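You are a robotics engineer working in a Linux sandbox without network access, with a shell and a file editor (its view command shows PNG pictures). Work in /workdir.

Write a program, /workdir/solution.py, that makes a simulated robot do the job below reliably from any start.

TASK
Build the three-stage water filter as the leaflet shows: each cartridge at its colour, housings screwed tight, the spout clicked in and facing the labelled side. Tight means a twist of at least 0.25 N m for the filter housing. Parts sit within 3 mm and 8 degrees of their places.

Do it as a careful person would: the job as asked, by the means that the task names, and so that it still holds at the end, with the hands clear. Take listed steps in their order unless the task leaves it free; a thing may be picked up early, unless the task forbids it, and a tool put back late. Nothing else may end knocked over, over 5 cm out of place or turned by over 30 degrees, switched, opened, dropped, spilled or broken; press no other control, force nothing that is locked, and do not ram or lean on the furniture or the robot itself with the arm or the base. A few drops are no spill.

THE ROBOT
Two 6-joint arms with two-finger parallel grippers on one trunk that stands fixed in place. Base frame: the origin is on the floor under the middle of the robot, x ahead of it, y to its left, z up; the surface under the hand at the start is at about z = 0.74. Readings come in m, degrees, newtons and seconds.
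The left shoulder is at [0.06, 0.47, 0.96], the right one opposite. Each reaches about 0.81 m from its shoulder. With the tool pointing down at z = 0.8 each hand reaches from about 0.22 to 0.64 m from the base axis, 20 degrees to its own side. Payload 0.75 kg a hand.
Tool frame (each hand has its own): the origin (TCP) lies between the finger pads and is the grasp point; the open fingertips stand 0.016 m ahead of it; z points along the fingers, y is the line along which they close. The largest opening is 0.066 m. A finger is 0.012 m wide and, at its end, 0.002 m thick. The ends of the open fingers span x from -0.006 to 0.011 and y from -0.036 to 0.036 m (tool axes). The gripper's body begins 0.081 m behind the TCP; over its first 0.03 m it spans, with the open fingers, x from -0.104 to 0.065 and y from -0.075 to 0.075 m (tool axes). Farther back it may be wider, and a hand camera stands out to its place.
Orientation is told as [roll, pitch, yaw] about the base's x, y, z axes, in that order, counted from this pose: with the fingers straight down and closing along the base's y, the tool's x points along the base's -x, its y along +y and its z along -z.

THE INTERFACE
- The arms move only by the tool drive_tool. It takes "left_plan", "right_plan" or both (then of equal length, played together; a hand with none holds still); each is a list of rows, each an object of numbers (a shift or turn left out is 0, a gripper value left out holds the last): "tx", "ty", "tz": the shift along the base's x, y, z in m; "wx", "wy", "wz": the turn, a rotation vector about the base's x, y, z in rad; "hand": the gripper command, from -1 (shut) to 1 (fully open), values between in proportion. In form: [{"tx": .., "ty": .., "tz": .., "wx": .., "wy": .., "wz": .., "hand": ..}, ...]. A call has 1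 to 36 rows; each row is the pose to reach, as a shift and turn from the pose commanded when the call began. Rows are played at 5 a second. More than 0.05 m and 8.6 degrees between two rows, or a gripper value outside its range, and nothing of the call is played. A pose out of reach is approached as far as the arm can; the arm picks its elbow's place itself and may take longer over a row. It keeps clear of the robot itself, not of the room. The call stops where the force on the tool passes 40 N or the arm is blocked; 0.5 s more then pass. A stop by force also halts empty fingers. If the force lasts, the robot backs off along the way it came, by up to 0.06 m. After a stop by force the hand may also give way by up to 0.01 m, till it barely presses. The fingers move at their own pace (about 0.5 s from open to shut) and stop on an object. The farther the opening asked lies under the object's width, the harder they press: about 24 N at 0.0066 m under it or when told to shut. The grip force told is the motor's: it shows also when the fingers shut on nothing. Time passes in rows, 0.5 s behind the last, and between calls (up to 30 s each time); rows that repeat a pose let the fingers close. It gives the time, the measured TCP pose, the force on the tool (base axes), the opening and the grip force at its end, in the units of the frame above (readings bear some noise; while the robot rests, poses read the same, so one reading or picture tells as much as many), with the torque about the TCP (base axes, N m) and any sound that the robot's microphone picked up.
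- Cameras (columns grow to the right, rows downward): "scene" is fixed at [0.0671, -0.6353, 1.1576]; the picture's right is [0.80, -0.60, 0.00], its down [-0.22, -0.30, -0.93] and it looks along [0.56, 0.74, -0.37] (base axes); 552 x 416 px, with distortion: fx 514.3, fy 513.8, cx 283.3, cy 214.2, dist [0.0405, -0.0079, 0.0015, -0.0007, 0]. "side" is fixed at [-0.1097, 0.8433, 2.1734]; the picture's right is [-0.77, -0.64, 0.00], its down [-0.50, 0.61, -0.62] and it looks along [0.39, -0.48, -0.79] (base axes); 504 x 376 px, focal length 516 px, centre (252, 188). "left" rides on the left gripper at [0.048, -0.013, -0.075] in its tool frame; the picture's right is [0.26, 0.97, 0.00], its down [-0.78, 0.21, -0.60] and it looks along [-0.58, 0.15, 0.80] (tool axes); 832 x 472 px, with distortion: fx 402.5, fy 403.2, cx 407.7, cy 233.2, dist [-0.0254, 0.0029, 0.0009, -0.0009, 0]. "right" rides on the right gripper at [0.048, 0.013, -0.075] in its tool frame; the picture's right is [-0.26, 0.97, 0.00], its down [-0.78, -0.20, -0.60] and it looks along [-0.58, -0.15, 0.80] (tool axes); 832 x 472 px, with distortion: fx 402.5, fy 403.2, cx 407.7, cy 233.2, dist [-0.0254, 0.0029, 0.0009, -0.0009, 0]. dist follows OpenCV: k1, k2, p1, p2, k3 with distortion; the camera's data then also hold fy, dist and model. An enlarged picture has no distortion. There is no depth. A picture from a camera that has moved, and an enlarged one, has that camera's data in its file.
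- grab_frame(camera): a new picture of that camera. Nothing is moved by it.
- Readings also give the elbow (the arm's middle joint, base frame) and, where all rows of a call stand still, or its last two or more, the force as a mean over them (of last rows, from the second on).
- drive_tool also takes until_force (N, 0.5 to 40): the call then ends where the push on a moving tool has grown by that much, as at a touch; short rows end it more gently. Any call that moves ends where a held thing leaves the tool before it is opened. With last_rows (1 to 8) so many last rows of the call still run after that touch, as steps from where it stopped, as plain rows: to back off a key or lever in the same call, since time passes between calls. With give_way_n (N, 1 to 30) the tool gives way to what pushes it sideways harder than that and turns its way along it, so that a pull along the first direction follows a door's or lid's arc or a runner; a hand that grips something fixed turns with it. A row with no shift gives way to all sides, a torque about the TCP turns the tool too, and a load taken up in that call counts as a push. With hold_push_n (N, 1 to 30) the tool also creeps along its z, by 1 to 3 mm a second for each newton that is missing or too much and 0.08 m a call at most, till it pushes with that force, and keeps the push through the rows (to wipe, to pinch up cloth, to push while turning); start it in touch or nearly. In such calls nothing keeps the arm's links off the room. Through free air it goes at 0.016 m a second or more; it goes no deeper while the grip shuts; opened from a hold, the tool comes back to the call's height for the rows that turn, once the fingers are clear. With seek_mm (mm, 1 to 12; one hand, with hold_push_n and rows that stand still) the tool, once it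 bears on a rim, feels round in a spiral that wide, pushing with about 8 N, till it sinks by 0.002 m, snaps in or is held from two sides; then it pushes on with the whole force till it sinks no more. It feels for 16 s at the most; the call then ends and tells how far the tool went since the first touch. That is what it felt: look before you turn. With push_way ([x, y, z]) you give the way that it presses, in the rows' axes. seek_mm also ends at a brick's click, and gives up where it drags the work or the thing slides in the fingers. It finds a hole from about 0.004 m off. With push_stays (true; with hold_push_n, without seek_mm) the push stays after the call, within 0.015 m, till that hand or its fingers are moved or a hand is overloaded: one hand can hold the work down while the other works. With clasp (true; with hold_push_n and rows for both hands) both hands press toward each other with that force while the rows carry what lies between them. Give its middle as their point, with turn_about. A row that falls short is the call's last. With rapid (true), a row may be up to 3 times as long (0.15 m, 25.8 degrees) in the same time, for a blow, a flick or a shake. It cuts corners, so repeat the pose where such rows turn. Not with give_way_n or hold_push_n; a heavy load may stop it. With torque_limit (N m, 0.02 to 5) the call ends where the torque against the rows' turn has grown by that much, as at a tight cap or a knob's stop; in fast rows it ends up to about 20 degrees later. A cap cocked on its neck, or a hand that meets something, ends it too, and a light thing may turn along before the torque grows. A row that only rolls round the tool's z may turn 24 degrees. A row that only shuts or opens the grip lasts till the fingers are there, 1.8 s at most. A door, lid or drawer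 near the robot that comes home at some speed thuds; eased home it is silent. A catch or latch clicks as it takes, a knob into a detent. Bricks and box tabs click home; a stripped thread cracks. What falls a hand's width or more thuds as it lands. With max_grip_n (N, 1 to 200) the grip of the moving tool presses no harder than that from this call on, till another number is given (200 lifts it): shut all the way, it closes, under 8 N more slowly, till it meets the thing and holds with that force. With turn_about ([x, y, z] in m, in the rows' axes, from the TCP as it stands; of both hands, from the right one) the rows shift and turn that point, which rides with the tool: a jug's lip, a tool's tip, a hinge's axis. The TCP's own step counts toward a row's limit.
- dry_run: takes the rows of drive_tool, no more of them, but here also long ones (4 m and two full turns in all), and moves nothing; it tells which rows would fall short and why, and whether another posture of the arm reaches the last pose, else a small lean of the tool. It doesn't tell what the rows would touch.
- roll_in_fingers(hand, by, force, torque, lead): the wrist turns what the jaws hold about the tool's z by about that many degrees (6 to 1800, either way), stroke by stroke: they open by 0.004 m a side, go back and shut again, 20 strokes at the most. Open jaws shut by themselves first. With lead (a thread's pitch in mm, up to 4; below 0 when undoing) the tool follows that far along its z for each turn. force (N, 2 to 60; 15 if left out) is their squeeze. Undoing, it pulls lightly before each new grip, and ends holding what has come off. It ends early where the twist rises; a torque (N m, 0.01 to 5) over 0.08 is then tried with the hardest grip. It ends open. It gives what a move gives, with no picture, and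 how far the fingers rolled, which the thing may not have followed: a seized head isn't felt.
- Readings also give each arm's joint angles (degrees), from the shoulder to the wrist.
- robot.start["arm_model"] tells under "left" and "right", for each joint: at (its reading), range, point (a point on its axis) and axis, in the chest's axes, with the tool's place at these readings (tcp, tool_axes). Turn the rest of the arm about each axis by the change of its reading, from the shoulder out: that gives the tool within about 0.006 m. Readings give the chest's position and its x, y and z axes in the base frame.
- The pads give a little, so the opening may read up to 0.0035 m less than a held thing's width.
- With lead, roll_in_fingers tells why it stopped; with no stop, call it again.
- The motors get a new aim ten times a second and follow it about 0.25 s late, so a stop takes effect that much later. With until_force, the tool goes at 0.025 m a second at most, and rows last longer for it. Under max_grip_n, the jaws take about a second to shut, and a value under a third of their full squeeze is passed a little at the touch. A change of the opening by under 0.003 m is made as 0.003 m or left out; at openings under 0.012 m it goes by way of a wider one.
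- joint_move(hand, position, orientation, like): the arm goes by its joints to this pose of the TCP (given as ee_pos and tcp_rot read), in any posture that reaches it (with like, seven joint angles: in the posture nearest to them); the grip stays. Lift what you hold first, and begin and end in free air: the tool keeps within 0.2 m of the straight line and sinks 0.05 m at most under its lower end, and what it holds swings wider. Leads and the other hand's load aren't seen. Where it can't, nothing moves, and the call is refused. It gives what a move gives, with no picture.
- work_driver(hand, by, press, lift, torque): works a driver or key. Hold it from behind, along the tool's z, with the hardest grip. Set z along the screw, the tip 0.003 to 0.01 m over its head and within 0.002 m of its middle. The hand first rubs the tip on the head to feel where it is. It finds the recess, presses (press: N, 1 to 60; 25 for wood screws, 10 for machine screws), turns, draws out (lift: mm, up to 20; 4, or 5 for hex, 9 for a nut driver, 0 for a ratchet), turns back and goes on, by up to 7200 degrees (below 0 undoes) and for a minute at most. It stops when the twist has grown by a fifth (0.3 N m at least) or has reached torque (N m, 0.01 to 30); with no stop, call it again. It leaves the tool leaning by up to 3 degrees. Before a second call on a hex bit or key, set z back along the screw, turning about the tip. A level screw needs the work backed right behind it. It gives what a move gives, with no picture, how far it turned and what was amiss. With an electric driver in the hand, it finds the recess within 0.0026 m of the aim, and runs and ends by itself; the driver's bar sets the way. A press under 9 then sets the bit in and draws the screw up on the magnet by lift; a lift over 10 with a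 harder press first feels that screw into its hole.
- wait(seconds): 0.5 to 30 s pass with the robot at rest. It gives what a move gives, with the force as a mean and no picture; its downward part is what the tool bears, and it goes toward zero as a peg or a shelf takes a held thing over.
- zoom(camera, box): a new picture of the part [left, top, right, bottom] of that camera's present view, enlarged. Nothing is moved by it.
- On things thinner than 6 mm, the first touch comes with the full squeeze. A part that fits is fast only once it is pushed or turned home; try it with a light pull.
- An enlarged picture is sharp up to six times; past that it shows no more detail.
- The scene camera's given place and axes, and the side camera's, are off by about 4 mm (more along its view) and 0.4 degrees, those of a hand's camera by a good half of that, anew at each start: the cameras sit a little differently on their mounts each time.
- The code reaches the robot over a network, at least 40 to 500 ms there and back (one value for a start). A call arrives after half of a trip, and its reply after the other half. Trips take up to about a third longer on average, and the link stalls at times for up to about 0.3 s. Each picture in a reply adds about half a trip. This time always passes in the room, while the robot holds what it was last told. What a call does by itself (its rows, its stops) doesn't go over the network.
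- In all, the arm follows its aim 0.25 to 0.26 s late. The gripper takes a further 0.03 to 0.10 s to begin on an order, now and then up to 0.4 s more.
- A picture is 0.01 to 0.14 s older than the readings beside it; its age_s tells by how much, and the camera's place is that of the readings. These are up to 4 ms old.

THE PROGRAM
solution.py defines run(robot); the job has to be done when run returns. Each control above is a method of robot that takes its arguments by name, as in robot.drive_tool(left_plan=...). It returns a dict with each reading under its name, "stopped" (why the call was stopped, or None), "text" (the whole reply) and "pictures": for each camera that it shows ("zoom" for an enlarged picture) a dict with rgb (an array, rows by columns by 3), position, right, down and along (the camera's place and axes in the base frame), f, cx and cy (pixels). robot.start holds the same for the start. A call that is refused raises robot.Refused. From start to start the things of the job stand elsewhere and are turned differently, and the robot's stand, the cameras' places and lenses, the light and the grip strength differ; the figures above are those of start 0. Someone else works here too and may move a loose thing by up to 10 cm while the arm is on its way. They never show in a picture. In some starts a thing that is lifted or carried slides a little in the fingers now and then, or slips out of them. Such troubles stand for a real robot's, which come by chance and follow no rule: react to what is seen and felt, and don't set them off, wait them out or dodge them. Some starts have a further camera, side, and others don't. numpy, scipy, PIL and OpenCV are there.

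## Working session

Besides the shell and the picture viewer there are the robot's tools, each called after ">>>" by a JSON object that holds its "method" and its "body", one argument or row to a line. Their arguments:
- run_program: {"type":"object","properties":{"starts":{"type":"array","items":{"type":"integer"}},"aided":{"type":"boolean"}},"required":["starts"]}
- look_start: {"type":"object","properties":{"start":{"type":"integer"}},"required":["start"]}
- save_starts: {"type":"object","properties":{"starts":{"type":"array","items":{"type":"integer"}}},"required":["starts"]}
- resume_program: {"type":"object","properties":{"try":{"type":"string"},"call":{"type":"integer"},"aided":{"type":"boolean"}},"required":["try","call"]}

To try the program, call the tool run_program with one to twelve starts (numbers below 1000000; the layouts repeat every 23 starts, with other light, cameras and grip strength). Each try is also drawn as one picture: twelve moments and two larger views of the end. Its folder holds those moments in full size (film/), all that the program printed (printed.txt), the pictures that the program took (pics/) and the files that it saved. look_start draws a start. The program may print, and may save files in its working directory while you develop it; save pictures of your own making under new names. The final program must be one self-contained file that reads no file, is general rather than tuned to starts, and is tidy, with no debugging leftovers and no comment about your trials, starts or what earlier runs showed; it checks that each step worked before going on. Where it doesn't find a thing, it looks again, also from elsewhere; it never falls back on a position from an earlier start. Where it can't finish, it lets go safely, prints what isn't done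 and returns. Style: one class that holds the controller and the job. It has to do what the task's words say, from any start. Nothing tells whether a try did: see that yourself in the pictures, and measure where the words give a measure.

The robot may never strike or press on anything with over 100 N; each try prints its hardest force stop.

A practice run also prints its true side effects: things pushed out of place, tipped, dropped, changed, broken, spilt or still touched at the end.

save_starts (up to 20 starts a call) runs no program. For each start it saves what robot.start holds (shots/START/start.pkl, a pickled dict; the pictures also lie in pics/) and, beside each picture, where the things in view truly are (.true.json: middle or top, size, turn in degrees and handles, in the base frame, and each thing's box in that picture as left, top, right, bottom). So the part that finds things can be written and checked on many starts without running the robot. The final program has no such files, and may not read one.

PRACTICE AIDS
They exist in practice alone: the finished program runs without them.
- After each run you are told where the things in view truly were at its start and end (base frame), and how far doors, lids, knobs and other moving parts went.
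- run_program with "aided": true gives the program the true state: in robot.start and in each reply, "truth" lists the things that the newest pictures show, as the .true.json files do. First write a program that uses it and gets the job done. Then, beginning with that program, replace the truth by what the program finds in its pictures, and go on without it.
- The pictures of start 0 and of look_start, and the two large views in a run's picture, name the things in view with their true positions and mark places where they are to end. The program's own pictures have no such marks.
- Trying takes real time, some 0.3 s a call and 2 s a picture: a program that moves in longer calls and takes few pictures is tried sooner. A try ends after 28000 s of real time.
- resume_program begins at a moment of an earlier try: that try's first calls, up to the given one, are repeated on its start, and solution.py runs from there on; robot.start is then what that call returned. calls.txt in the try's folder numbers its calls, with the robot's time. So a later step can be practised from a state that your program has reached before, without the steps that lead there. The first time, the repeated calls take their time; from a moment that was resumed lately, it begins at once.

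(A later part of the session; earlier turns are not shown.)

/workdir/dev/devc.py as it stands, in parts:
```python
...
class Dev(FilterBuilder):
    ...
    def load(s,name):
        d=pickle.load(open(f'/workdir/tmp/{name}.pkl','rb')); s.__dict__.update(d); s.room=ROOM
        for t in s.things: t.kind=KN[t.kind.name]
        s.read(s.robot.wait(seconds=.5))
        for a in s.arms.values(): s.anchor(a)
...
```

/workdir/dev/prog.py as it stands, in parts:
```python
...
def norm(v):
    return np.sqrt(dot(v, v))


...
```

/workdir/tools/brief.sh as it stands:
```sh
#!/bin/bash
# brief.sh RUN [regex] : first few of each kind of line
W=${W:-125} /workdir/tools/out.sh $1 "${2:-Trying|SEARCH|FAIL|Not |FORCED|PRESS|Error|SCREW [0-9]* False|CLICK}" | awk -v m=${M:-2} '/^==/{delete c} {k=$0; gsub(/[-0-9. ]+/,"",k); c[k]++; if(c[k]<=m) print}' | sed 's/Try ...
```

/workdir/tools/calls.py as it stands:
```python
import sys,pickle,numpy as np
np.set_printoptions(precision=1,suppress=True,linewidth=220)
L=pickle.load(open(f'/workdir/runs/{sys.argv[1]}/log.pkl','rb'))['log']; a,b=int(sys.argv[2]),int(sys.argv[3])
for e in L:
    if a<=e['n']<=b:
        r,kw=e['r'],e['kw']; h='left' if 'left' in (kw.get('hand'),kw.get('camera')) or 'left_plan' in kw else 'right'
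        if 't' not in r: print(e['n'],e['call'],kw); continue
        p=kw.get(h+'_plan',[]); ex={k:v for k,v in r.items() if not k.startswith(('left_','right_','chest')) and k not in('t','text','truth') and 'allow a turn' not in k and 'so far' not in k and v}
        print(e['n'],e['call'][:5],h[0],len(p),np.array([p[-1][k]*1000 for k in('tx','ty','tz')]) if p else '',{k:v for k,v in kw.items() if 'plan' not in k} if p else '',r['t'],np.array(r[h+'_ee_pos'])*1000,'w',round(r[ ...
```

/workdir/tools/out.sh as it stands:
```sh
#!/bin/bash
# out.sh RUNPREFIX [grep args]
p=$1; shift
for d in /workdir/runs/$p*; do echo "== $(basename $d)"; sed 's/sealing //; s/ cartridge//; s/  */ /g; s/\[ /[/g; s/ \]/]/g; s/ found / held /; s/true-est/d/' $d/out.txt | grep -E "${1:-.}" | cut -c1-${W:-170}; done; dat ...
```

```bash
cd /workdir && python - <<'E'
import pickle,glob,collections
import numpy as np
c=collections.defaultdict(list)
for f in sorted(glob.glob('runs/0[23]*/log.pkl')):
    d=pickle.load(open(f,'rb')); ws=[]
    for e in d['log']:
        r=e['r']
        for h in('left','right'):
            if r.get(h+'_finger_force',0)>10 and r[h+'_width']<.012: ws.append((e['n'],h[0],round(r[h+'_width']*1000,1)))
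    segs=[];last=None
    for n,h,w in ws:
        if last is None or n-last[0]>6 or h!=last[1]: segs.append([h+str(n)])
        if segs[-1][-1]!=w: segs[-1].append(w)
        last=(n,h)
    print(f[5:-8],' | '.join(' '.join(map(str,s[:1]+([min(s[1:]),max(s[1:])] if len(s)>2 else s[1:]))) for s in segs)[:200])
E
```

```text
020_start4 
021_start4 r315 5.5 5.7
022_start4 
023_start4 l66 0.0
024_start8 l114 4.7 | r474 6.7
025_start17 l113 4.2 | l141 4.2 | l167 4.7 5.7 | r198 6.2
025_start4 l116 3.9 | l143 4.4 | l185 3.9 | r214 6.2
026_start1 l145 4.0 4.1 | l173 4.0 4.1 | l199 4.5 4.6
026_start2 l235 4.0 4.3 | l261 4.0 | l293 4.3 4.5 | r488 0.0
026_start3 l138 4.1 | l162 4.0 | l184 4.0 4.1 | r474 5.4 6.7
026_start5 l96 0.0 | l120 0.0 | l145 0.0 | l169 0.0 | l194 0.0 | l218 0.0 | l242 0.0 | l265 0.0 | l292 0.0 | l316 0.0 | l342 0.0 | l366 0.0 | l392 0.0 | l418 0.0 | l441 0.0
026_start6 l131 4.0 | l154 4.0 4.2 | l178 4.0
026_start7 l198 4.1 | l223 4.3 4.6 | l248 0.0 4.1 | l302 0.0
027_start1 l138 4.1 | l165 4.2 | l190 3.9 | r497 8.3 | r556 8.3 | l924 8.0 8.1
027_start2 l254 4.5 | l292 4.0 4.5 | l322 4.3 | r613 8.5
027_start3 l134 4.3 4.5 | l160 4.1 4.3 | l185 4.1 4.3 | r603 8.5 9.2
027_start5 l148 4.0 4.4 | l173 4.0 | l203 4.4 | r458 0.0 | r490 0.0 | r543 0.0 | l600 0.0 | r847 8.4
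027_start6 l142 4.0 | l174 4.2 | l204 4.0 | r522 8.4
027_start7 l182 4.1 4.3 | l208 4.3 | l236 4.1 | r621 0.0 8.4 | r675 8.4
028_start1 l146 4.3 4.4 | l191 4.0 4.1 | l222 3.9 4.0 | r601 5.0 5.4
028_start5 l153 4.0 4.4 | l187 3.7 | l217 4.0 4.2 | r601 4.8 6.6
028_start7 l217 4.1 | l252 4.1 | l281 4.1 | r484 0.0 | r744 0.0 | r1172 0.0 | r1252 0.0 | r1399 0.0 | r1709 0.0 | r1786 0.0 | r1863 0.0 | r2038 0.0 | r2120 0.0
029_start10 l119 4.2 | l146 4.2 | l183 3.9 4.2 | r538 4.7 5.5
029_start11 l152 4.0 | l193 3.8 4.0 | l227 4.0 4.1 | r638 2.5 5.4 | r683 8.3 | r712 8.6 | r764 4.7 4.9
029_start13 l126 4.0 | l158 4.0 | l192 4.0 | r575 1.6 5.0 | r667 8.4 | r689 8.4
029_start15 l148 4.3 4.5 | l180 4.3 | l215 3.9 4.0 | r591 4.0 5.3
029_start18 l111 3.8 4.0 | l145 4.2 | l186 4.2 | r576 4.5 5.1
030_start12 l205 4.0 | l233 4.0 | l263 4.0 | r615 4.8 5.2
030_start13 l128 4.2 | l158 4.0 4.2 | l191 4.0 | r578 4.8 5.0
030_start16 l180 4.1 | l221 4.1 4.4 | l254 4.1 | r612 4.4 5.4
030_start19 l137 4.4 | l172 3.9 | l205 3.9 5.5 | r581 3.9
030_start3 l137 3.8 | l170 4.0 4.1 | l205 4.0 | r570 4.1 5.0
030_start9 l171 4.6 | l197 4.2 | l253 4.2 | r651 4.9 5.3
032_start23 l179 4.1 | l214 4.1 | l253 4.1 | r615 4.4
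032_start25 l238 4.0 | l273 4.0 | l303 4.5 | r659 4.0 4.2
032_start28 l133 4.4 4.8 | l179 3.6 4.0 | l217 4.0 | r559 4.8 5.2
032_start30 l192 4.4 | l220 3.9 | l247 3.9 4.2 | r794 4.7 4.9
032_start35 l207 4.4 | l236 4.0 | l263 4.2 | r633 4.7 4.9
032_start41 l125 4.0 4.3 | l159 4.0 | l186 4.0 4.3 | r547 4.0 5.0
033_start2 l236 4.3 | l277 4.3 | l307 4.0 | r847 1.0 4.0
033_start47 l137 4.2 4.5 | r183 0.0 | l229 4.2 | l259 3.8 | l295 4.2 5.1 | r794 5.1 5.4
033_start5 l135 4.8 | l182 4.0 | l218 4.0 4.2 | r611 4.6 4.8
033_start52 l135 4.1 4.3 | l167 3.8 4.1 | l195 3.8 4.1 | r550 5.0 5.5
033_start57 l130 3.8 | l159 3.8 | l185 4.1 | r517 4.6 4.8
033_start7 l138 0.0 | l234 4.1 | l266 4.1 | l302 4.1 4.3 | r914 8.7 | r974 8.7
```

```bash
cd /workdir && for r in 033_start7 033_start47; do M=2 W=135 tools/brief.sh $r 'Trying|SEARCH|FAIL|Not |STOP|PRESS|Error|SCREW [0-9]* False|LOWER|BACK|DRAW|HOLD' | head -70; done
```

```text
== 033_start7
! the fingers missed the base's neck.
 rec 148 spot base FAIL v2 e0.18 c0.59 est [0. 0. 30.5] t0.0 d [0. -0. -0.5] t0.0
SEARCH 148 base
HOLD 229 ring left lean 0/0 camz 0.0 z15 q [-16. 37. 94. -4. 50. -106.] slant 0
HOLD 261 ring left lean 0/0 camz -0.0 z15 q [-15. 42. 84. -3. 55. -104.] slant 0
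PRESS 282
HOLD 325 orange left lean 20/20 camz -0.3 z62 q [-8. 32. 97. 14. 36. -44.] slant 0
 LOWER 342 orange 5 True
HOLD 362 black left lean 0/0 camz -0.0 z62 q [-5. 27. 104. -4. 51. -1.] slant 0
HOLD 391 white left lean 20/20 camz -0.3 z62 q [-4. 46. 71. -4. 45. 0.] slant 0
HOLD 421 housing right lean 31/30 camz -0.5 z84 q [35. 39. 83. -36. 52. 90.] slant 0
HOLD 499 housing right lean 20/20 camz -0.3 z72 q [21. 50. 61. -1. 50. 7.] slant 0
! there is no clear way for the arm.
! there is no clear way for the arm.
 rec 838 spot spout FAIL v2 e0.03 c0.09 est [402.4 40.5 76.5] t2.3 yaw -32.4 d [-274. -105.9 -56.5] t89.0
SEARCH 838 spout
 rec 851 spot spout FAIL v5 e0.01 c0.09 est [402.4 40.5 76.5] t2.3 yaw -32.4 d [-274. -105.9 -56.5] t89.0
HOLD 876 spout right lean 29/60 camz 0.9 z114 q [33. 40. 99. 33. 58. -142.] slant 0
STOP r 892 [182.9 -64.5 19.2] q6 -143 w 18.6 0.1 F [-1.0, -0.5, 0.6] tz -0.01 stopped: stopped in row 1 (right hand): the force on the 
! stopped in row 1 (right hand): the force on the tool passed its limit at 53 N (the readings are from after the stop
HOLD 906 spout right lean 6/90 camz 1.0 z108 q [46. 30. 112. 0. 33. -106.] slant 0
STOP r 943 [326.5 -203.1 13.6] q6 16 w 25.8 0.6 F [-0.8, -0.1, 1.2] tz -0.06 stopped: stopped in row 2 (right hand): the force on the t
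! stopped in row 2 (right hand): the force on the tool passed its limit at 41 N (the readings are from after the stop
 BACK 1001 [-19. 44. 44.]
03:45
== 033_start47
HOLD 130 ring left lean 11/10 camz 0.2 z14 q [-22. 43. 82. 7. 62. 46.] slant 0
! the ring doesn't sit right.
HOLD 167 ring right lean 33/0 camz -0.0 z15 q [68. 32. 108. -56. 29. 18.] slant -10
! the ring isn't in the fingers.
SEARCH 187 ring
PRESS 208
HOLD 224 ring left lean 1/0 camz -0.0 z15 q [-16. 44. 81. -2. 56. -115.] slant 0
! the ring doesn't sit right.
HOLD 321 orange left lean 20/20 camz -0.3 z62 q [3. 41. 80. -25. 64. 105.] slant 0
HOLD 353 black left lean 0/0 camz 0.0 z62 q [-8. 26. 105. -2. 50. -111.] slant 0
! there is no clear way for the arm.
HOLD 396 white left lean 42/0 camz 0.0 z62 q [-33. 32. 103. 28. 80. 31.] slant 0
 rec 398 pick white FAIL v1 e0.00 c0.50 est [-296.8 248.7 73.5] t42.3 d [85.3 243.1 -23.5] t0.0
! the white is no longer where it was.
 rec 410 spot white FAIL v2 e0.03 c0.33 est [-296.8 248.7 73.5] t42.3 d [85.3 243.1 -23.5] t0.0
SEARCH 410 white
 rec 424 spot white FAIL v5 e0.00 c0.45 est [-296.8 248.7 73.5] t42.3 d [85.3 243.1 -23.5] t0.0
! the white isn't seen well enough.
SEARCH 460 white
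HOLD 519 white left lean 10/10 camz -0.2 z62 q [-3. 49. 62. -2. 60. -5.] slant 0
HOLD 552 housing right lean 20/20 camz -0.3 z72 q [26. 38. 83. -7. 39. 22.] slant 0
HOLD 627 housing right lean 20/20 camz -0.3 z72 q [22. 55. 51. -1. 54. 8.] slant 0
HOLD 784 spout right lean 2/0 camz 0.0 z122 q [14. 41. 64. -0. 71. 14.] slant 0
DRAW 798 [0.37 0.39] sag 1.9
03:45
```

```bash
cd /workdir && W=150 tools/out.sh 033_start2 | sed -n '70,108p'
```

```text
 rec 422 held white OK v1 e0.58 c0.77 est [-369.2 -296.9 258.1] t161.7 d [0.1 0.5 -0.1] t18.0
STOP l 423 [-170.4 -110. 88.7] q6 36 w 36.2 23.4 F [5.3, -10.1, -0.2] tz 0.0 stopped: stopped in row 25 (left hand): the force on the tool passed its 
Trying again, since stopped in row 25 (left hand): the force on the tool passed its limit at 44 N (the readings are from after the stop); the commande
 rec 432 spot base OK v2 e0.58 c0.74 est [0. 0. 30.5] t0.5 d [0. 0. -0.5] t0.0
 rec 436 inspect orange OK v2 e0.81 c0.70 est [60. -1.1 90.7] t0.1 d [-0.3 0.8 0.3] t0.0
HOME 436 orange
 rec 441 inspect black OK v2 e0.80 c0.76 est [-23.1 -0.1 90.4] t0.1 d [-0.3 0.1 0.6] t0.0
HOME 441 black
 rec 442 held white OK v1 e0.57 c0.77 est [-370.2 -296. 258.9] t162.1 d [0.1 1.3 0.1] t18.0
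Trying again, since a move would leave the arm's reach.
 rec 448 spot base OK v2 e0.62 c0.70 est [0. -0. 30.5] t0.6 d [-0. 0. -0.5] t0.0
 rec 452 inspect orange OK v2 e0.80 c0.85 est [59.5 -0.5 90.3] t0.0 d [0.2 0.1 0.7] t0.0
HOME 452 orange
 rec 456 inspect black OK v2 e0.81 c0.80 est [-23. -0.2 91.1] t0.2 d [-0.3 0.2 -0.1] t0.0
HOME 456 black
 rec 457 held white OK v1 e0.57 c0.77 est [-370.2 -295.9 259.3] t162.1 d [0.1 1.2 -0.3] t18.0
HEARD 461 thud
 rec 469 spot white OK v2 e0.40 c0.77 est [-283.7 -105.5 64.9] t134.3 d [-150.2 -187.9 -45.9] t90.0
HOLD 469 white left lean 16/30 camz -0.5 z62 q [-20. 14. 126. -18. 29. -146.] slant 0
 rec 471 pick white FAIL v1 e-0.04 c0.00 est [-283.7 -105.5 64.9] t134.3 d [-150.2 -187.9 -45.9] t90.0
Trying again, since the white is no longer where it was.
 rec 478 spot base OK v2 e0.56 c0.79 est [0. 0. 30.5] t1.4 d [0. 0. -0.5] t0.0
 rec 482 spot white OK v2 e0.40 c0.81 est [-308.6 -32.2 17.3] t65.0 d [-125.3 -261.2 1.7] t90.0
 rec 487 inspect orange OK v2 e0.76 c0.69 est [59.7 -0.5 91.] t0.3 d [0. 0.2 0.] t0.0
HOME 487 orange
 rec 492 inspect black OK v2 e0.80 c0.78 est [-23.2 -0.6 90.2] t0.2 d [-0.1 0.6 0.8] t0.0
HOME 492 black
 rec 497 spot white FAIL v2 e0.02 c0.87 est [-308.6 -32.2 17.3] t65.0 d [-125.3 -261.2 1.7] t90.0
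SEARCH 497 white
 rec 509 spot white FAIL v5 e0.08 c0.94 est [-308.6 -32.2 17.3] t65.0 d [-125.3 -261.2 1.7] t90.0
 rec 520 spot white FAIL v5 e0.02 c0.94 est [-308.6 -32.2 17.3] t65.0 d [-125.3 -261.2 1.7] t90.0
 rec 531 spot white FAIL v5 e0.09 c0.86 est [-308.6 -32.2 17.3] t65.0 d [-125.3 -261.2 1.7] t90.0
 rec 542 spot white OK v5 e0.58 c0.93 est [-433.4 -293.3 19.] t90.3 d [-0.4 -0.1 0.] t90.0
 rec 546 inspect white OK v2 e0.73 c0.87 est [-433.8 -294.1 18.6] t89.9 d [-0.1 0.7 0.4] t90.0
HOLD 546 white left lean 40/50 camz -0.8 z62 q [15. 40. 104. -3. 79. -3.] slant 0
 rec 556 held white OK v1 e0.52 c0.77 est [-103.7 1.6 132.8] t9.3 d [-5.3 -0.6 3.2] t179.0
 rec 561 held white OK v3 e0.65 c0.88 est [-108.8 1.6 135.6] t0.8 d [0.1 0.7 0.4] t179.0
 rec 566 held white FAIL v1 e0.36 c0.77 est [-109. 0.2 95.6] t0.5 d [-0.4 -0.6 0.4] t179.0
 rec 571 held white OK v3 e0.53 c0.90 est [-110.8 -0.3 94.2] t2.0 d [0.8 0.7 -0.2] t178.0
```

```bash
cd /workdir && W=150 tools/out.sh 033_start2 | sed -n '58,70p'; python tools/calls.py 033_start2 394 426 | grep -v -E 'zoom|grab' | cut -c1-200; python tools/calls.py 033_start2 456 463 | cut -c1-200
```

```text
 rec 387 inspect black OK v2 e0.77 c0.83 est [-22.9 -0.3 90.8] t0.1 d [-0.4 0.3 0.2] t0.0
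HOME 387 black
 rec 393 inspect white OK v2 e0.79 c0.83 est [-500.8 65.1 49.9] t0.1 d [0.5 0.6 0.1] t0.0
HOLD 393 white left lean 20/20 camz -0.3 z62 q [-6. 49. 64. 0. 49. -5.] slant 0
 rec 401 held white OK v1 e0.60 c0.77 est [-107. -1.7 128.1] t2.5 d [0.9 -0.2 -0.1] t2.0
 rec 406 held white OK v3 e0.45 c0.89 est [-107. -3.8 125.3] t178.2 d [1.1 -0.4 -0.3] t2.0
Trying again, since the white has slipped in the fingers.
 rec 413 spot base OK v2 e0.55 c0.75 est [-0. 0. 30.5] t0.3 d [0. -0. -0.5] t0.0
 rec 417 inspect orange OK v2 e0.78 c0.84 est [59.4 -0.4 90.6] t0.2 d [0.3 0.1 0.4] t0.0
HOME 417 orange
 rec 421 inspect black OK v2 e0.79 c0.81 est [-23.2 -0.2 90.7] t0.1 d [-0.1 0.2 0.3] t0.0
HOME 421 black
 rec 422 held white OK v1 e0.58 c0.77 est [-369.2 -296.9 258.1] t161.7 d [0.1 0.5 -0.1] t18.0
394 drive l 35 [ 49.2 120.8  20.3] {} 1122.7 [632.7 410.1 879.8] w 60.0 0.1 F [-13.1, 1.2, -0.3] [0.09, -0.11, -0.1] [ 6.  37.5 70.2 -0.2 54.8  4.4] 
396 drive l 5 [  9.5   0.2 -19.7] {} 1125.3 [640.4 410.3 860.8] w 60.0 0.2 F [-12.0, 1.0, 0.5] [0.02, 0.16, 0.0] [ 5.9 40.3 69.   0.1 52.9  4.4] 
397 drive l 8 [ 20.9  -0.2 -54.9] {} 1127.8 [660.9 408.5 805.2] w 60.0 0.0 F [-11.5, 0.8, 2.0] [0.05, 0.13, 0.04] [ 5.8 49.3 63.3  0.1 49.7  4.5] 
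398 drive l 2 [0. 0. 0.] {} 1129.8 [661.7 409.8 805.3] w 36.5 24.1 F [-8.4, 1.4, 2.4] [-0.08, 0.15, 0.02] [ 5.8 49.3 63.3 -0.3 49.6  4.4] 
399 drive l 9 [ 0.6 -0.4 57.2] {} 1132.5 [660.  409.8 842.2] w 36.5 24.0 F [0.5, -0.6, -5.4] [-0.08, -0.09, 0.05] [ 5.7 46.1 61.8 -0.1 54.6  4.4] 
400 drive l 18 [-265.7 -304.2   20.7] {} 1137.0 [402.1 109.2 889.6] w 36.2 23.8 F [1.1, -0.5, 3.3] [0.13, 0.08, 0.05] [ 43.6  22.6  94.2  10.2  46.5 -23.1] 
402 drive r 25 [207.1 434.8 -50.2] {} 1144.7 [501.7 -51.  960. ] w 66.0 0.0 F [-12.2, -7.2, 0.5] [-0.13, 0.04, -0.03] [  29.6   41.2   60.5   52.6   66.6 -151.6] 
404 drive r 31 [-295.8   28.6  -53.3] {} 1152.6 [210.3 -19.4 918. ] w 66.0 0.0 F [0.7, 0.3, 3.5] [-0.09, -0.03, -0.1] [ 83.5  11.8 119.6 -81.4  30.  115.4] 
406 drive r 18 [  90.5 -462.3  105.7] {} 1157.7 [ 296.4 -479.  1019. ] w 66.0 0.3 F [2.9, 1.2, -1.8] [-0.07, -0.08, -0.04] [ -2.1 -21.9 119.9  -0.2  83.1  -1.3] 
407 joint l 0   1160.9 [399.7 109.8 886. ] w 36.2 23.8 F [-1.4, 0.6, -0.5] [-0.04, -0.09, 0.03] [ 43.7  22.8  94.5  10.3  46.6 -23.2] 
408 joint r 0   1162.0 [ 296.4 -479.4 1019.3] w 66.0 0.1 F [0.7, 0.1, 0.6] [0.04, 0.07, -0.01] [ -2.2 -21.9 119.9  -0.1  83.2  -1.4] 
409 drive l 18 [-111.7  372.8  124.2] {} 1166.5 [ 292.5  476.3 1019.1] w 36.2 24.1 F [6.0, -0.6, 1.3] [-0.07, -0.13, -0.09] [ -3.  -21.9 120.    1.6  84.2  -3.7] 
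410 drive r 19 [-84.8 571.2 -96.9] {} 1171.3 [213.3  87.  916. ] w 66.0 0.0 F [-0.3, -5.4, 1.5] [-0.13, 0.08, 0.02] [ 82.7  38.4  64.2 -26.6  65.2 161.3] 
412 drive r 24 [ 132.1 -236.4  -72.6] {} 1177.8 [ 348.3 -147.1  849.3] w 66.0 0.1 F [2.7, 0.7, 3.5] [0.05, 0.11, 0.07] [ 34.9  16.5 128.7  96.3  30.2 132.8] 
414 drive r 27 [-150.9   95.9  110.9] {} 1186.1 [195.9 -54.  958.8] w 66.0 0.0 F [0.0, -4.8, -0.3] [-0.08, 0.07, -0.13] [ 79.2   9.5 100.  -19.   59.   97.3] 
416 drive r 20 [ 167.4 -133.7   68.3] {} 1191.7 [ 358.6 -183.8 1017.3] w 66.0 0.1 F [0.3, 1.0, -4.2] [0.04, -0.06, -0.09] [ 36.6   4.2  94.9  15.9  71.8 -90.9] 
418 drive r 24 [-48.3 221.3 -18.3] {} 1198.2 [ 314.8   36.3 1003.6] w 66.0 0.1 F [-5.3, -13.3, -3.5] [0.11, 0.05, 0.08] [ 64.8  34.4  51.3  -4.3  80.2 102.4] 
420 drive r 20 [ 46.2 -94.9 -19.2] {} 1203.8 [357.  -55.2 978.6] w 66.0 0.0 F [7.3, 10.6, 1.8] [-0.14, 0.02, -0.09] [ 53.4  23.6  73.4   2.7  72.2 -44.7] 
423 drive l 26 [  18.  -281.5 -226.4] {} 1212.9 [341.4 219.  833.2] w 36.2 23.4 F [5.3, -10.1, -0.2] [-0.66, 0.01, 0.0] [ 55.9  55.6  69.6 -31.2 116.4 -36.4] {'stopped': 'stopped in row 25 (left hand)
424 joint l 0   1214.0 [341.3 219.  832.9] w 36.2 23.7 F [-4.4, 5.7, 0.2] [-0.01, 0.01, -0.04] [ 55.9  55.6  69.6 -31.1 116.3 -36.4] 
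425 joint l 0   1215.2 [341.4 218.9 833. ] w 36.2 23.3 F [-3.7, 5.6, 0.6] [-0.03, 0.0, -0.02] [ 55.9  55.6  69.6 -31.1 116.3 -36.4] 
426 joint r 0   1216.3 [356.9 -56.8 980. ] w 66.0 0.1 F [-5.0, -6.7, -2.7] [0.03, -0.13, 0.01] [ 53.3  23.5  73.3   2.8  72.6 -44.7] 
456 zoom {'camera': 'right', 'box': [259, 63, 555, 230]}
457 zoom {'camera': 'left', 'box': [56, 0, 749, 393]}
458 drive l 36 [  64.6 -100.5 -191.1] {} 1319.3 [374.8 403.1 856.6] w 36.2 23.8 F [13.5, 0.9, 19.1] [0.0, 1.35, 0.0] [  41.8   40.7  155.  -125.9   98.5   23.2] {'left hand out of reach, approached as
459 drive l 5 [-33.9 -34.6 -35.1] {} 1320.4 [374.7 402.8 856.6] w 36.2 23.6 F [12.5, 2.5, 19.9] [-0.06, 1.3, 0.08] [  41.8   40.7  155.  -126.    98.5   23.2] {'left hand out of reach, approached as f
460 drive l 10 [  2.   -1.2 -28.4] {} 1321.7 [374.6 402.6 856.5] w 36.2 24.0 F [13.1, 2.5, 20.0] [-0.07, 1.2, 0.09] [  41.8   40.7  155.  -126.1   98.5   23.2] {'left hand out of reach, approached as 
461 drive l 2 [0. 0. 0.] {} 1323.8 [374.5 401.9 856.3] w 60.2 0.0 F [0.1, -0.6, -3.7] [-0.02, -0.1, 0.03] [  42.    40.7  155.  -126.1   98.4   23.3] {'left hand out of reach, approached as far as the
462 drive l 6 [-0.8  0.1 30.4] {} 1325.0 [371.2 403.2 858.3] w 60.2 0.0 F [0.3, 4.4, 21.0] [-0.24, 2.2, -0.2] [  43.    41.3  155.  -123.9   99.3   23.9] {'left hand out of reach, approached as far as
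463 drive r 18 [ -15.3 -525.    88.6] {} 1329.5 [ 297.9 -478.8 1020.6] w 66.0 0.1 F [6.6, 0.7, 2.3] [-0.09, -0.08, -0.05] [ -1.9 -21.7 119.4  -0.3  83.4  -1. ] 
```

```bash
cd /workdir && cat src/50_outline.py && sed -n 1,60p src/20_arm.py
```

```text
# Finding things by their outlines and colours.

def free_of_fingers(view, tool, opening):
    free = np.ones(view.rgb.shape[:2], np.uint8)
    for side in (-1, 1):
        corners = [[[x, side * (opening / 2 + y), z] for x in (low, high) for y in (0, thickness)]
                   for z, low, high, thickness in FINGER]
        pixels = project(view, apply(tool, np.array(corners))).astype(np.int32)
        for k in range(len(FINGER) - 1):
            cv2.fillConvexPoly(free, cv2.convexHull(pixels[k:k + 2].reshape(-1, 2)), 0)
    return cv2.erode(free, np.ones((7, 7)), borderValue=0)


def shown(view, points, camera=None):
    return sample(view.free, project(view, points, camera)) > 0.5


def hidden(solids, points, eye):
    along = points[:, None] + unit(eye - points)[:, None] * np.geomspace(4 * MM, 0.16, 24)[:, None]
    return (distance_to(solids, along, 0) < -0.7 * MM).any(1)


def ramp(value, low, high):
    return np.clip((value - low) / (high - low), 0, 1)


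def log_light(view):
    return np.log(cv2.GaussianBlur(view.rgb.astype(np.float32), (0, 0), 0.9) + 15)


def features(view):
    """Maps of how well each colour shows, and of the distance to the nearest edge of each of eight directions."""
    if not hasattr(view, "colours"):
        light = log_light(view)
        red, green, blue = np.moveaxis(light, -1, 0)
        warmth = red - blue
        dx, dy = cv2.Sobel(light, -1, 1, 0) / 8, cv2.Sobel(light, -1, 0, 1) / 8
        slope, zoom = np.sqrt(((dx + 1j * dy) ** 2).mean(-1)), view.focus[0] / 400
        glitter = cv2.GaussianBlur(np.minimum(abs(slope) * zoom, 0.06), (0, 0), 2 * zoom)
        maps = [ramp(red - 2 * green + blue, 0.12, 0.3) * ramp(warmth, 0.1, 0.3),
                ramp(warmth, 0.65, 0.95) * ramp(green - blue, 0.2, 0.35), ramp(warmth, -0.22, -0.45),
                ramp(red, 4.8, 4.3) * ramp(warmth, -0.5, -0.3), ramp(abs(warmth - 0.1), 0.45, 0.3) * ramp(green, 4.2, 4.6),
                ramp(abs(warmth), 0.3, 0.18), ramp(warmth, 0.15, 0.3),
                ramp(abs(warmth - 0.12), 0.4, 0.22) * ramp(glitter, 0.015, 0.04)]
        view.colours = (np.array(maps) * 255).astype(np.uint8)
        edges = cv2.Canny(*((part * 1000).astype(np.int16) for part in (slope.real, slope.imag)), 14, 28, L2gradient=True)
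        gaps = [cv2.distanceTransform((~((edges > 0) & (np.cos(2 * np.angle(slope) - k * np.pi / 4) > 0.75))).astype(np.uint8),
                                      cv2.DIST_L2, 3) for k in range(8)]
        view.gaps = np.minimum(gaps, 255).round().astype(np.uint8)
    return view.colours, view.gaps


def outline(edges, T, view):
    """The edges' points, their pixels, their normals in the picture, and whether they face the camera."""
    middles, along, below, above, radius = np.split(edges, [3, 6, 9, 12], 1)
    to_eye = apply(inverse(T), view.camera[:3, 3])[..., None, :] - middles
    aside = np.cross(along, to_eye)
    sine = np.minimum(radius / (norm(aside)[..., None] + 1e-9), 1)
    aside = unit(aside)
    points = middles + radius * (np.sqrt(1 - sine ** 2) * aside + sine * np.cross(aside, along))
    camera = inverse(T) @ view.camera
    pixels = project(view, points, camera)
    normals = unit(project(view, points + 0.1 * MM * along, camera) - pixels) @ [[0, -1], [1, 0]]
    return apply(T, points), pixels, normals, (dot(below, to_eye) >= 0) | (dot(above, to_eye) >= 0)


def cells(view, pixels):
    columns, rows = np.moveaxis(np.round(pixels).clip(0, np.array(view.free.shape[::-1]) - 1).astype(int), -1, 0)
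    return rows, columns


def colour_match(kind, poses, views):
    """The share of the kind's colours that the views show at each pose."""
    found, count = 0, 0.3 * len(kind.colours)
    for view in views:
        rows, columns = cells(view, project(view, kind.colours[:, :3], inverse(poses) @ view.camera))
        free = view.free[rows, columns]
        found = found + (features(view)[0][kind.colours[:, 3].astype(int), rows, columns] * free).sum(-1) / 255
        count = count + free.sum(-1)
    return found / count


def edge_match(edges, poses, views, tolerance, screens=None):
    """The share of the edges that the views show at each pose, beyond what they show by chance a little to the side."""
    found, count = 0, 0.15 * len(edges)
    sidesteps = np.array([0, -1, 1, -2, 2]) * (4 * MM + 2 * tolerance)
    for view in views:
        points, pixels, normals, usable = outline(edges, poses, view)
        usable &= view.free[cells(view, pixels)] > 0
        if screens:
            usable &= ~hidden(screens, points, view.camera[:3, 3])
        scale = view.focus[0] / norm(points - view.camera[:3, 3])
        rows, columns = cells(view, pixels + np.multiply.outer(sidesteps, normals * scale[..., None]))
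        gaps = features(view)[1][np.round(bearing(normals) * 8 / np.pi).astype(int) % 8, rows, columns]
        found, count = found + (usable * np.exp(-(gaps / (1 + tolerance * scale)) ** 2)).sum(-1), count + usable.sum(-1)
    chance = found[1:].mean(0)
    return (found[0] - chance) / (count - chance)


def best_poses(kind, views, posed, guesses, steps, random):
    """Whittles guesses down to the poses that best explain the views, the best first."""
    for fineness in np.geomspace(0.8, 0.22, 12):
        poses = posed(guesses)
        colour = np.concatenate([colour_match(kind, part, views) for part in np.array_split(poses, len(poses) // 4000 + 1)])
        kept = np.argsort(-colour.clip(0, 0.65))[:np.clip(len(poses) // 6, 8000, 12000)]
        edges = kind.edges[::len(kind.edges) // int(25 / fineness) + 1] if len(views) > 1 else kind.edges
        score = (0.2 + colour[kept]) * np.concatenate([edge_match(edges, poses[part], views, kind.grain * fineness)
                                                       for part in np.array_split(kept, len(kept) // 2000 + 1)])
        kept = kept[np.argsort(-score)]
        firsts = np.unique(np.round(guesses[kept, :2] / steps[:2] / 3), axis=0, return_index=True)[1]
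        kept = kept[np.sort(firsts)[:int(130 * fineness)]]
        jitter = random.normal(size=(30, len(kept), len(steps))) ** 3 * 0.6 * fineness * steps
        guesses = np.vstack([guesses[kept], *(guesses[kept] + jitter)])
    return poses[kept]


def sunk(kind, poses, ground):
    """How far a thing at each pose would have to rise to lie on top of the table and of those solids."""
    grid = xyz(*np.mgrid[0.15:0.8:0.004, -0.65:0.65:0.004], 0)
    heights = np.full(grid.shape[:2], TABLE + 0.16)
    for _ in range(25):
        heights = np.maximum(heights - distance_to(ground, grid + heights[..., None] * UP).clip(0), TABLE)
    marks = apply(poses, kind.marks[::len(kind.marks) // 70 * 2 + 1])
    cells = np.round((marks - grid[0, 0])[..., :2] / 0.004).astype(int).clip(0, np.array(heights.shape) - 1)
    return (heights[cells[..., X], cells[..., Y]] - marks[..., Z]).max(-1)


def resting_poses(kind, rest, views, middle, reach, ground, random):
    """Likely poses of a thing that rests that way near the middle. Given a ground of solids, it may lie askew on them."""
    low, high, sway = (-0.05, 0.06, 0.25) if ground else (0, kind.lift, 0)

    def posed(values):
        lift, pitch, roll, slide = values[:, 3:].T
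        return (flat_pose(values[:, :3]) @ pose(rot(X, sway * pitch), xyz(0, 0, lift.clip(low, high) + rest[Z, 3]))
                @ pose(rot(Y, sway * roll), xyz(0, sway * slide, 0)) @ moved(rest, -rest[Z, 3] * UP))

    count = int((reach / kind.grain) ** 2 * (3 if kind.turns is SPINS and tilt(rest) < 0.5 else 25) + 1000) * (5 if ground else 1)
    spots = np.sqrt(random.random((count, 1))) * reach * rot(Z, random.uniform(0, 7, count))[:, :2, X] + middle[:2]
    guesses = np.c_[spots, random.uniform([-np.pi, 0], [np.pi, high], (count, 2)), random.laplace(0, [1, 1.5, 0], (count, 3))]
    if ground:
        guesses[count // 4:, 3] += sunk(kind, posed(guesses[count // 4:]), ground)
    return best_poses(kind, views, posed, guesses, [kind.grain / 2, kind.grain / 2, 0.1, 3 * MM, 0.35, 0.8, 0.02], random)


def slipped_poses(kind, tool, grasp, views, random):
    """Likely poses of a held thing that may have slid and swung between the pads and, if it is thin, rolled."""
    tubes = kind.edges[kind.edges[:, 12] > 0]
    pivot, along = tubes[norm(apply(grasp, tubes[:, :3])).argmin(), :6].reshape(2, 3)

    def posed(values):
        x, z, swing, roll = values.T
        rolled = pose(turn(np.outer(roll * (kind.width < 0.02), along)), pivot) @ pose(place=-pivot)
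        return tool @ pose(rot(Y, swing), xyz(x, 0, z)) @ grasp @ rolled

    guesses = random.normal(size=(3000, 4)) * random.uniform(0.3, 2, (3000, 1)) * [10 * MM, 10 * MM, 12 * DEG, 12 * DEG]
    return best_poses(kind, views, posed, guesses, [2 * MM, 2 * MM, 3 * DEG, 5 * DEG], random)


def refine(edges, T, views, screens, spread, reach=4 * MM):
    """Draws the outline onto the strongest edges within reach. The spread tells how far each of the pose's three shifts
    and three turns may be off."""
    start, ruler = T, np.linspace(-1, 1, 49)
    lights = [log_light(view) for view in views]
    clear = [~hidden(screens, outline(edges, T, view)[0], view.camera[:3, 3]) for view in views]
    for window in np.geomspace(reach, 0.8 * MM, 6):
        slopes, misses = [], []
        for view, light, usable in zip(views, lights, clear):
            points, pixels, normals, facing = outline(edges, T, view)
            scale = view.focus[0] / norm(points - view.camera[:3, 3])
            span = 2 + window * scale
            profile = sample(light, pixels[:, None] + np.outer(span, ruler)[..., None] * normals[:, None])
            strength = ndimage.gaussian_filter1d(norm(np.gradient(profile, ruler, axis=1)), 1.2) / span[:, None]
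            peaks = strength * (strength == ndimage.maximum_filter1d(strength, 5)) * (1 - ruler ** 2)
            usable = usable & facing & shown(view, points)
            weight = usable * np.sqrt(ramp(peaks.max(1), 0.01, 0.05)) / (0.4 + 0.25 * MM * scale)
            J = linearised(lambda x: dot(project(view, apply(moved(T, x) @ inverse(T), points)), normals), np.zeros(6))[1]
            slopes.append(J * weight[:, None])
            misses.append(ruler[peaks.argmax(1)] * span * weight)
        J, miss, drift = np.vstack(slopes), np.concatenate(misses), gap(T, start)
        step, trust = drift, np.ones(len(miss))
        for _ in range(5):
            step = damped_step(J * trust[:, None], (miss + J @ drift) * trust, 2 / np.asarray(spread))
            trust = 1 / np.hypot(1, (miss - J @ (step - drift)) * MM / window)
        T = moved(start, step)
    return T

# The arms. A posture is six joint angles, the wrist always bent the same way.

SIDE = {"left": 1, "right": -1}
OTHER = {"left": "right", "right": "left"}
JOINT_SIGNS = {"left": np.array([-1, 1, 1, -1, 1, -1]), "right": np.ones(6)}
UPPER_ARM, CRANK, FOREARM, HAND = 0.30585, 11.22 * DEG, 0.3, 0.1997
JOINT_RANGE = np.array([[-120, -60, 36, -150, 14, -171], [120, 66, 160, 150, 116, 171]]) * DEG
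DOWN = np.diag([-1.0, 1.0, -1.0])
WIDE = 0.066
COMPLIANCE = np.array([0.37, 0.155, 0.17, 0.7, 0.5, 1.5]) * DEG
FRICTION = np.array([0.22, 0.1, 0.15, 0.17, 0.15, 0.25]) * DEG
LOAD_FRICTION = 0.53
# An arm's unknown errors: joint offsets, shift and tilt of the shoulder, shift and turn of the camera.
ERROR_SPREAD = np.r_[np.array([0.9, 0.5, 0.5, 2.5, 1.5, 2.5]) * DEG, [2 * MM] * 3, [0.3 * DEG] * 2,
                     [2.5 * MM] * 3, [0.2 * DEG] * 3]
CAMERA_MOUNT = {"left": pose(turn(np.array([-31.16, -23.97, 72.42]) * DEG), [0.0477, -0.01263, -0.0751]),
                "right": pose(turn(np.array([-25.67, -33.36, 100.77]) * DEG), [0.0477, 0.01263, -0.0751])}
# A finger's sections from its tip back: z, least and greatest x, thickness.
FINGER = np.array([[16, -4, 10, 3], [-4, -13, 14, 11], [-42, -29, 23, 30], [-81, -30, 25, 42]]) * MM
FINGERTIP = np.array([2, 0, 9]) * MM
# Balls that fill the gripper's rail, its cameras and the wrist: x, y, z, radius.
PALM = np.array([[x, y, -94, 14] for x in (-25, -4, 17) for y in range(-64, 65, 16)]
                + [[50, y, z, 18] for y in (-13, 13) for z in (-84, -104)]
                + [[x, y, z, 18] for x in (-52, -75, -98) for y in (-9, 9) for z in (-104, -126)]
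                + [[0, 0, z, 40] for z in (-135, -170, -200)]) * MM
GRIPPER = [block((-115, -80, -240), (70, 80, -75)), block((-30, -70, -75), (25, 70, 16))]


def shoulder(hand):
    return np.array([0.06, 0.47 * SIDE[hand], 0.96])


def tool_axes(heading, lean, roll=0.0):
    """The tool pointing down, its tip leant toward the heading; at roll 0 the camera is underneath."""
    return rot(Z, heading) @ rot(Y, np.pi - lean) @ rot(Z, roll)


def chain(hand, q):
    """The tool's pose, and a point on and the direction of each joint's axis."""
    q = np.moveaxis(q, -1, 0)
    waist = rot(Z, q[0])
    elbow = shoulder(hand) + (waist @ rot(Y, q[1] + CRANK))[..., Z] * UPPER_ARM
    top = np.broadcast_to(shoulder(hand), elbow.shape)
    forearm = waist @ rot(Y, q[1] + q[2]) @ rot(Z, q[3])
    wrist = elbow + forearm[..., Z] * FOREARM
    tool = forearm @ rot(Y, q[4]) @ rot(Z, q[5])
    return (pose(tool, wrist + tool[..., Z] * HAND), np.stack([top, top, elbow, wrist, wrist, wrist], -2),
            np.stack([waist[..., Z], waist[..., Y], waist[..., Y], forearm[..., Z], forearm[..., Y], tool[..., Z]], -2))


def forward(hand, q):
    return chain(hand, q)[0]


def jacobian(hand, q, point=(0, 0, 0)):
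    T, points, axes = chain(hand, q)
    return np.vstack([np.cross(axes, apply(T, point) - points).T, axes.T])
```

```bash
cd /workdir && cat > tools/track.py <<'E'
import pickle,sys,numpy as np
d=pickle.load(open(f'runs/{sys.argv[1]}/log.pkl','rb')); name=sys.argv[2]; last=None; ln=0
a,b=(int(x) for x in sys.argv[3:5]) if len(sys.argv)>3 else (0,9999)
for e in d['log']:
    for t in e['r'].get('truth') or []:
        if name in t['name'] and ('tray' in name or 'tray' not in t['name']):
            c=np.array(t['centre'])
            if a<=e['n']<=b and (last is None or np.linalg.norm(c-last)>.004): print(ln,'->',e['n'],e['call'],c,t['tilt'],t['yaw'])
            if last is None or np.linalg.norm(c-last)>.004: last=c
            ln=e['n']
E
python tools/track.py 033_start7 spout | head -14; W=150 tools/out.sh 033_start7 | grep -n -E 'Trying|HOLD|HOME|HEARD|SLIDE|STEP' | cut -c1-130 | sed -n '1,60p'
```

```text
0 -> 1 joint_move [ 0.532 -0.339  0.818] 2 -98.0
759 -> 760 drive_tool [ 0.298 -0.48   1.094] 46 -92.0
760 -> 761 drive_tool [ 0.276 -0.51   0.978] 47 -92.0
770 -> 771 drive_tool [ 0.311 -0.049  0.97 ] 53 -132.0
772 -> 773 drive_tool [ 0.315 -0.05   0.968] 48 -130.0
777 -> 778 drive_tool [ 0.319 -0.053  0.941] 44 -131.0
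779 -> 780 drive_tool [ 0.316 -0.051  0.926] 45 -130.0
780 -> 781 drive_tool [ 0.316 -0.052  0.853] 44 -130.0
790 -> 791 drive_tool [ 0.315 -0.054  0.841] 42 -133.0
791 -> 792 drive_tool [ 0.315 -0.056  0.836] 43 -135.0
792 -> 793 drive_tool [ 0.324 -0.133  0.76 ] 89 63.0
895 -> 896 drive_tool [ 0.322 -0.137  0.76 ] 87 60.0
914 -> 915 drive_tool [ 0.322 -0.138  0.797] 87 60.0
921 -> 922 drive_tool [ 0.272 -0.311  0.771] 88 -101.0
3:STEP 56 take_stock ok t165 [603. 35. 70.] trust [0.39 0.81 0.9 0.92]
4:SLIDE 56 [603. 35. 70.] r 100@180 l40 drag 16
5:SLIDE 68 [537. 24. 54.] r 100@160 l10 drag 20
9:SLIDE 85 [463. 43. 29.] l 100@160 l10 drag 20
10:SLIDE 97 [389. 60. 13.] l 100@80 l0 drag 26
15:SLIDE 116 [403. 126. -4.] l 100@100 l0 drag 27
20:SLIDE 135 [267. 250. 156.] l 60@-100 l30 drag 17
21:Trying again, since the fingers missed the base's neck.
26:SLIDE 165 [389. 197. -24.] l 100@-100 l0 drag 17
27:SLIDE 176 [376. 118. -45.] r 100@-100 l40 drag 19
28:SLIDE 189 [358. 33. -59.] r 40@-140 l0 drag 23
31:STEP 224 fetch_base ok t689 [334. 11. -66.] trust [0.31 0.74 0.84 0.85]
33:HOLD 229 ring left lean 0/0 camz 0.0 z15 q [-16. 37. 94. -4. 50. -106.] slant 0
38:HOME 257 ring
40:HOLD 261 ring left lean 0/0 camz -0.0 z15 q [-15. 42. 84. -3. 55. -104.] slant 0
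46:HOME 290 ring
48:HOLD 295 ring left lean 1/0 camz -0.0 z15 q [-13. 60. 48. -4. 73. -105.] slant 0
52:HOME 321 ring
54:HOLD 325 orange left lean 20/20 camz -0.3 z62 q [-8. 32. 97. 14. 36. -44.] slant 0
60:HOME 358 orange
62:HOLD 362 black left lean 0/0 camz -0.0 z62 q [-5. 27. 104. -4. 51. -1.] slant 0
67:HOME 387 black
69:HOLD 391 white left lean 20/20 camz -0.3 z62 q [-4. 46. 71. -4. 45. 0.] slant 0
73:HOME 415 white
75:HOLD 421 housing right lean 31/30 camz -0.5 z84 q [35. 39. 83. -36. 52. 90.] slant 0
81:HOME 494 housing
83:HOLD 499 housing right lean 20/20 camz -0.3 z72 q [21. 50. 61. -1. 50. 7.] slant 0
89:HOME 573 housing
91:HOLD 578 housing right lean 61/30 camz 0.5 z104 q [-1. 46. 102. 76. 65. -153.] slant 0
92:Trying again, since there is no clear way for the arm.
93:Trying again, since there is no clear way for the arm.
94:Trying again, since there is no clear way for the arm.
95:Trying again, since there is no clear way for the arm.
96:Trying again, since there is no clear way for the arm.
97:Trying again, since there is no clear way for the arm.
98:Trying again, since there is no clear way for the arm.
99:Trying again, since there is no clear way for the arm.
100:Trying again, since there is no clear way for the arm.
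101:Trying again, since there is no clear way for the arm.
102:Trying again, since there is no clear way for the arm.
103:Trying again, since there is no clear way for the arm.
104:Trying again, since there is no clear way for the arm.
105:Trying again, since there is no clear way for the arm.
106:Trying again, since there is no clear way for the arm.
107:Trying again, since there is no clear way for the arm.
108:Trying again, since there is no clear way for the arm.
109:Trying again, since there is no clear way for the arm.
110:Trying again, since there is no clear way for the arm.
111:Trying again, since there is no clear way for the arm.
112:Trying again, since there is no clear way for the arm.
113:Trying again, since there is no clear way for the arm.
114:Trying again, since there is no clear way for the arm.
115:Trying again, since there is no clear way for the arm.
116:Trying again, since there is no clear way for the arm.
117:Trying again, since there is no clear way for the arm.
118:Trying again, since there is no clear way for the arm.
119:Trying again, since there is no clear way for the arm.
120:Trying again, since there is no clear way for the arm.
121:Trying again, since there is no clear way for the arm.
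122:Trying again, since there is no clear way for the arm.
```

```bash
cd /workdir && python tools/calls.py 033_start7 577 598 | cut -c1-190; python tools/calls.py 033_start7 756 763 | cut -c1-190; W=150 tools/out.sh 033_start7 | grep -c 'no clear way'; W=150 tools/out.sh 033_start7 | grep -v 'no clear way' | sed -n '90,100p'
```

```text
577 drive r 20 [  11.4 -230.   -14.3] {} 1584.0 [ 403.6 -424.1  873. ] w 66.1 0.1 F [3.9, 1.1, -2.8] [-0.02, -0.06, -0.08] [  -4.6    0.   135.9   46.7   30.3 -135. ] 
578 zoom {'camera': 'right', 'box': [207, 110, 555, 307]}
579 drive r 9 [ 81.7  59.6 -64.2] {} 1594.8 [ 482.  -363.7  808.7] w 66.1 0.1 F [-6.7, 1.9, 3.5] [-0.16, 0.03, 0.01] [  -9.6   41.2  103.    68.    71.  -150.4] 
580 zoom {'camera': 'right', 'box': [205, 0, 581, 213]}
581 drive r 6 [ -2.7  23.4 -13.3] {} 1597.3 [ 484.  -346.4  798.3] w 66.1 0.0 F [2.3, -1.7, 1.9] [0.05, 0.15, 0.09] [  -7.1   42.2  103.5   70.6   68.2 -151.5] 
582 drive r 2 [2.  0.8 0.5] {} 1598.5 [ 483.4 -345.4  797. ] w 66.1 0.2 F [-5.7, 0.5, 4.2] [-0.16, -0.13, 0.02] [  -7.    42.4  103.5   70.6   68.3 -151.1] 
583 drive r 2 [ 2.2 -0.   2.6] {} 1599.7 [ 484.9 -344.9  798.1] w 66.1 0.0 F [-4.5, 0.1, 1.8] [-0.15, -0.01, -0.03] [  -6.9   42.4  103.3   70.9   68.3 -151. ] 
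584 drive r 7 [  2.2  40.5 -24.6] {} 1601.9 [ 487.6 -305.2  775.1] w 66.1 0.0 F [-5.4, -1.3, 4.2] [0.05, 0.11, 0.12] [  -1.4   46.   102.1   76.    64.7 -153. ] 
585 drive r 2 [ 0.1  1.  -0.2] {} 1603.1 [ 487.3 -303.8  774.4] w 66.1 0.1 F [-6.6, -1.5, 4.9] [0.06, -0.07, 0.21] [  -1.2   46.2  102.    76.    64.7 -152.8] 
586 drive r 2 [0. 0. 0.] {} 1605.0 [ 488.2 -303.7  774.5] w 54.2 27.9 F [-1.0, -1.3, 2.1] [0.06, 0.11, 0.14] [  -1.2   46.2  101.9   76.1   64.7 -152.6] 
587 drive r 8 [-3.7  0.4 48.4] {} 1607.4 [ 484.6 -303.5  813.5] w 54.2 28.8 F [7.8, -0.6, -7.5] [-0.06, -0.13, -0.14] [  -1.2   39.9  104.2   74.1   65.9 -148.3] 
588 joint l 0   1609.3 [ 292.2  473.7 1018.9] w 65.8 0.0 F [-0.3, -0.8, -1.6] [0.05, -0.06, 0.0] [ -4.1 -22.4 120.4   3.7  83.7  -1.6] 
589 joint r 0   1610.3 [ 484.3 -303.3  813.9] w 54.2 28.0 F [-0.8, 0.0, 0.1] [-0.09, 0.01, -0.19] [  -1.2   39.9  104.2   74.1   66.  -148.4] 
590 joint l 0   1611.8 [ 292.3  473.7 1019.1] w 65.8 0.0 F [0.2, 0.0, -1.4] [0.02, -0.07, 0.06] [ -4.1 -22.4 120.4   3.7  83.7  -1.6] 
591 joint r 0   1612.8 [ 484.3 -303.3  813.9] w 54.2 28.3 F [-0.6, 0.8, -1.2] [-0.09, 0.06, -0.16] [  -1.2   39.9  104.2   74.1   66.  -148.4] 
592 joint l 0   1614.3 [ 292.3  473.7 1019.2] w 65.8 0.1 F [0.5, 0.3, -1.5] [0.01, -0.05, 0.06] [ -4.1 -22.4 120.4   3.7  83.7  -1.6] 
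593 joint r 0   1615.2 [ 484.3 -303.4  814. ] w 54.2 28.2 F [-0.2, 0.5, -0.1] [-0.09, 0.05, -0.18] [  -1.2   39.9  104.2   74.    66.  -148.4] 
594 joint l 0   1616.8 [ 292.4  473.7 1019.3] w 65.8 0.1 F [-0.5, 0.1, -0.7] [0.02, -0.08, 0.06] [ -4.1 -22.4 120.4   3.7  83.8  -1.6] 
595 joint r 0   1617.8 [ 484.3 -303.4  814. ] w 54.2 28.6 F [-1.1, 0.0, -0.2] [-0.1, 0.03, -0.17] [  -1.2   39.9  104.2   74.    66.  -148.4] 
596 joint l 0   1619.2 [ 292.2  473.9 1019.3] w 65.8 0.0 F [-0.2, -0.2, -0.8] [-0.01, -0.07, 0.03] [ -4.1 -22.4 120.3   3.7  83.8  -1.6] 
597 joint r 0   1620.2 [ 484.5 -303.4  814.2] w 54.2 27.4 F [0.3, 1.5, -0.8] [-0.08, 0.05, -0.16] [  -1.2   39.9  104.2   74.    66.  -148.4] 
598 joint l 0   1621.7 [ 292.3  473.9 1019.4] w 65.8 0.0 F [0.3, 0.0, -1.1] [0.01, -0.05, 0.06] [ -4.1 -22.4 120.3   3.7  83.8  -1.6] 
756 joint l 0   1817.1 [ 292.4  474.2 1020.4] w 65.8 0.0 F [0.3, 0.2, -0.6] [0.0, 0.02, 0.02] [ -4.2 -22.4 120.2   3.7  83.9  -1.8] 
757 joint r 0   1818.1 [ 484.1 -304.   814.5] w 54.2 27.7 F [0.1, -0.1, -0.4] [-0.04, -0.03, -0.03] [  -1.3   39.8  104.3   73.9   66.2 -148.6] 
758 joint l 0   1819.6 [ 292.5  474.2 1020.4] w 65.8 0.1 F [0.3, -0.5, -0.5] [-0.02, 0.04, -0.01] [ -4.2 -22.4 120.2   3.7  83.9  -1.8] 
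759 joint r 0   1820.6 [ 484.1 -304.   814.6] w 54.2 28.2 F [0.3, -0.2, -1.3] [-0.01, 0.0, 0.01] [  -1.3   39.8  104.3   73.9   66.2 -148.6] 
760 drive r 36 [-168.5 -144.3  314. ] {} 1829.1 [ 320.3 -448.8 1136.8] w 54.2 27.8 F [0.1, -0.7, 1.2] [0.06, 0.13, -0.02] [  4.4 -17.   93.1   0.4 103.7   6.7] 
761 drive r 6 [ -21.1  -32.4 -113.5] {} 1831.1 [ 298.9 -478.3 1020.8] w 54.2 28.3 F [7.0, 1.4, 1.5] [0.08, 0.12, -0.06] [ -2.4 -22.  119.6   0.4  82.8  -0.5] 
762 drive l 22 [ 153.4 -410.9 -105.7] {} 1836.4 [446.7  68.8 907. ] w 65.8 0.1 F [-7.5, 5.5, 1.3] [0.09, -0.13, -0.05] [ 30.6  32.5  90.6  70.8  52.2 120.7] 
763 grab_frame {'camera': 'left'}
86
 rec 578 spot housing OK v2 e0.70 c0.70 est [308.2 27.7 31.7] t90.3 d [0.7 -1.8 0.3] t90.0
HOLD 578 housing right lean 61/30 camz 0.5 z104 q [-1. 46. 102. 76. 65. -153.] slant 0
 rec 765 spot base OK v2 e0.57 c0.67 est [-0. -0. 30.5] t0.6 d [0. 0. -0.5] t0.0
 rec 769 inspect orange OK v2 e0.79 c0.87 est [59.4 -0.3 90.6] t0.1 d [0.1 0.1 0.4] t0.0
HOME 769 orange
 rec 777 held housing OK v3 e0.58 c0.61 est [57.4 -1.3 222.7] t4.3 d [-1.4 0.6 0.3] t4.0
 rec 787 held housing OK v3 e0.61 c0.57 est [59.5 -2.5 107.1] t1.2 d [-0.4 -0.8 -1.1] t1.0
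 rec 797 inspect housing OK v2 e0.69 c0.69 est [60.1 -0.5 99.4] t0.1 d [-0.6 0.4 -0.4] t0.0
SCREW 830 True 0.15 0.15 0.15! 0.4!
 rec 834 inspect housing OK v2 e0.70 c0.62 est [60.3 -0.4 91.8] t0.1 d [-0.8 0.2 -0.8] t0.0
HOME 834 housing
```

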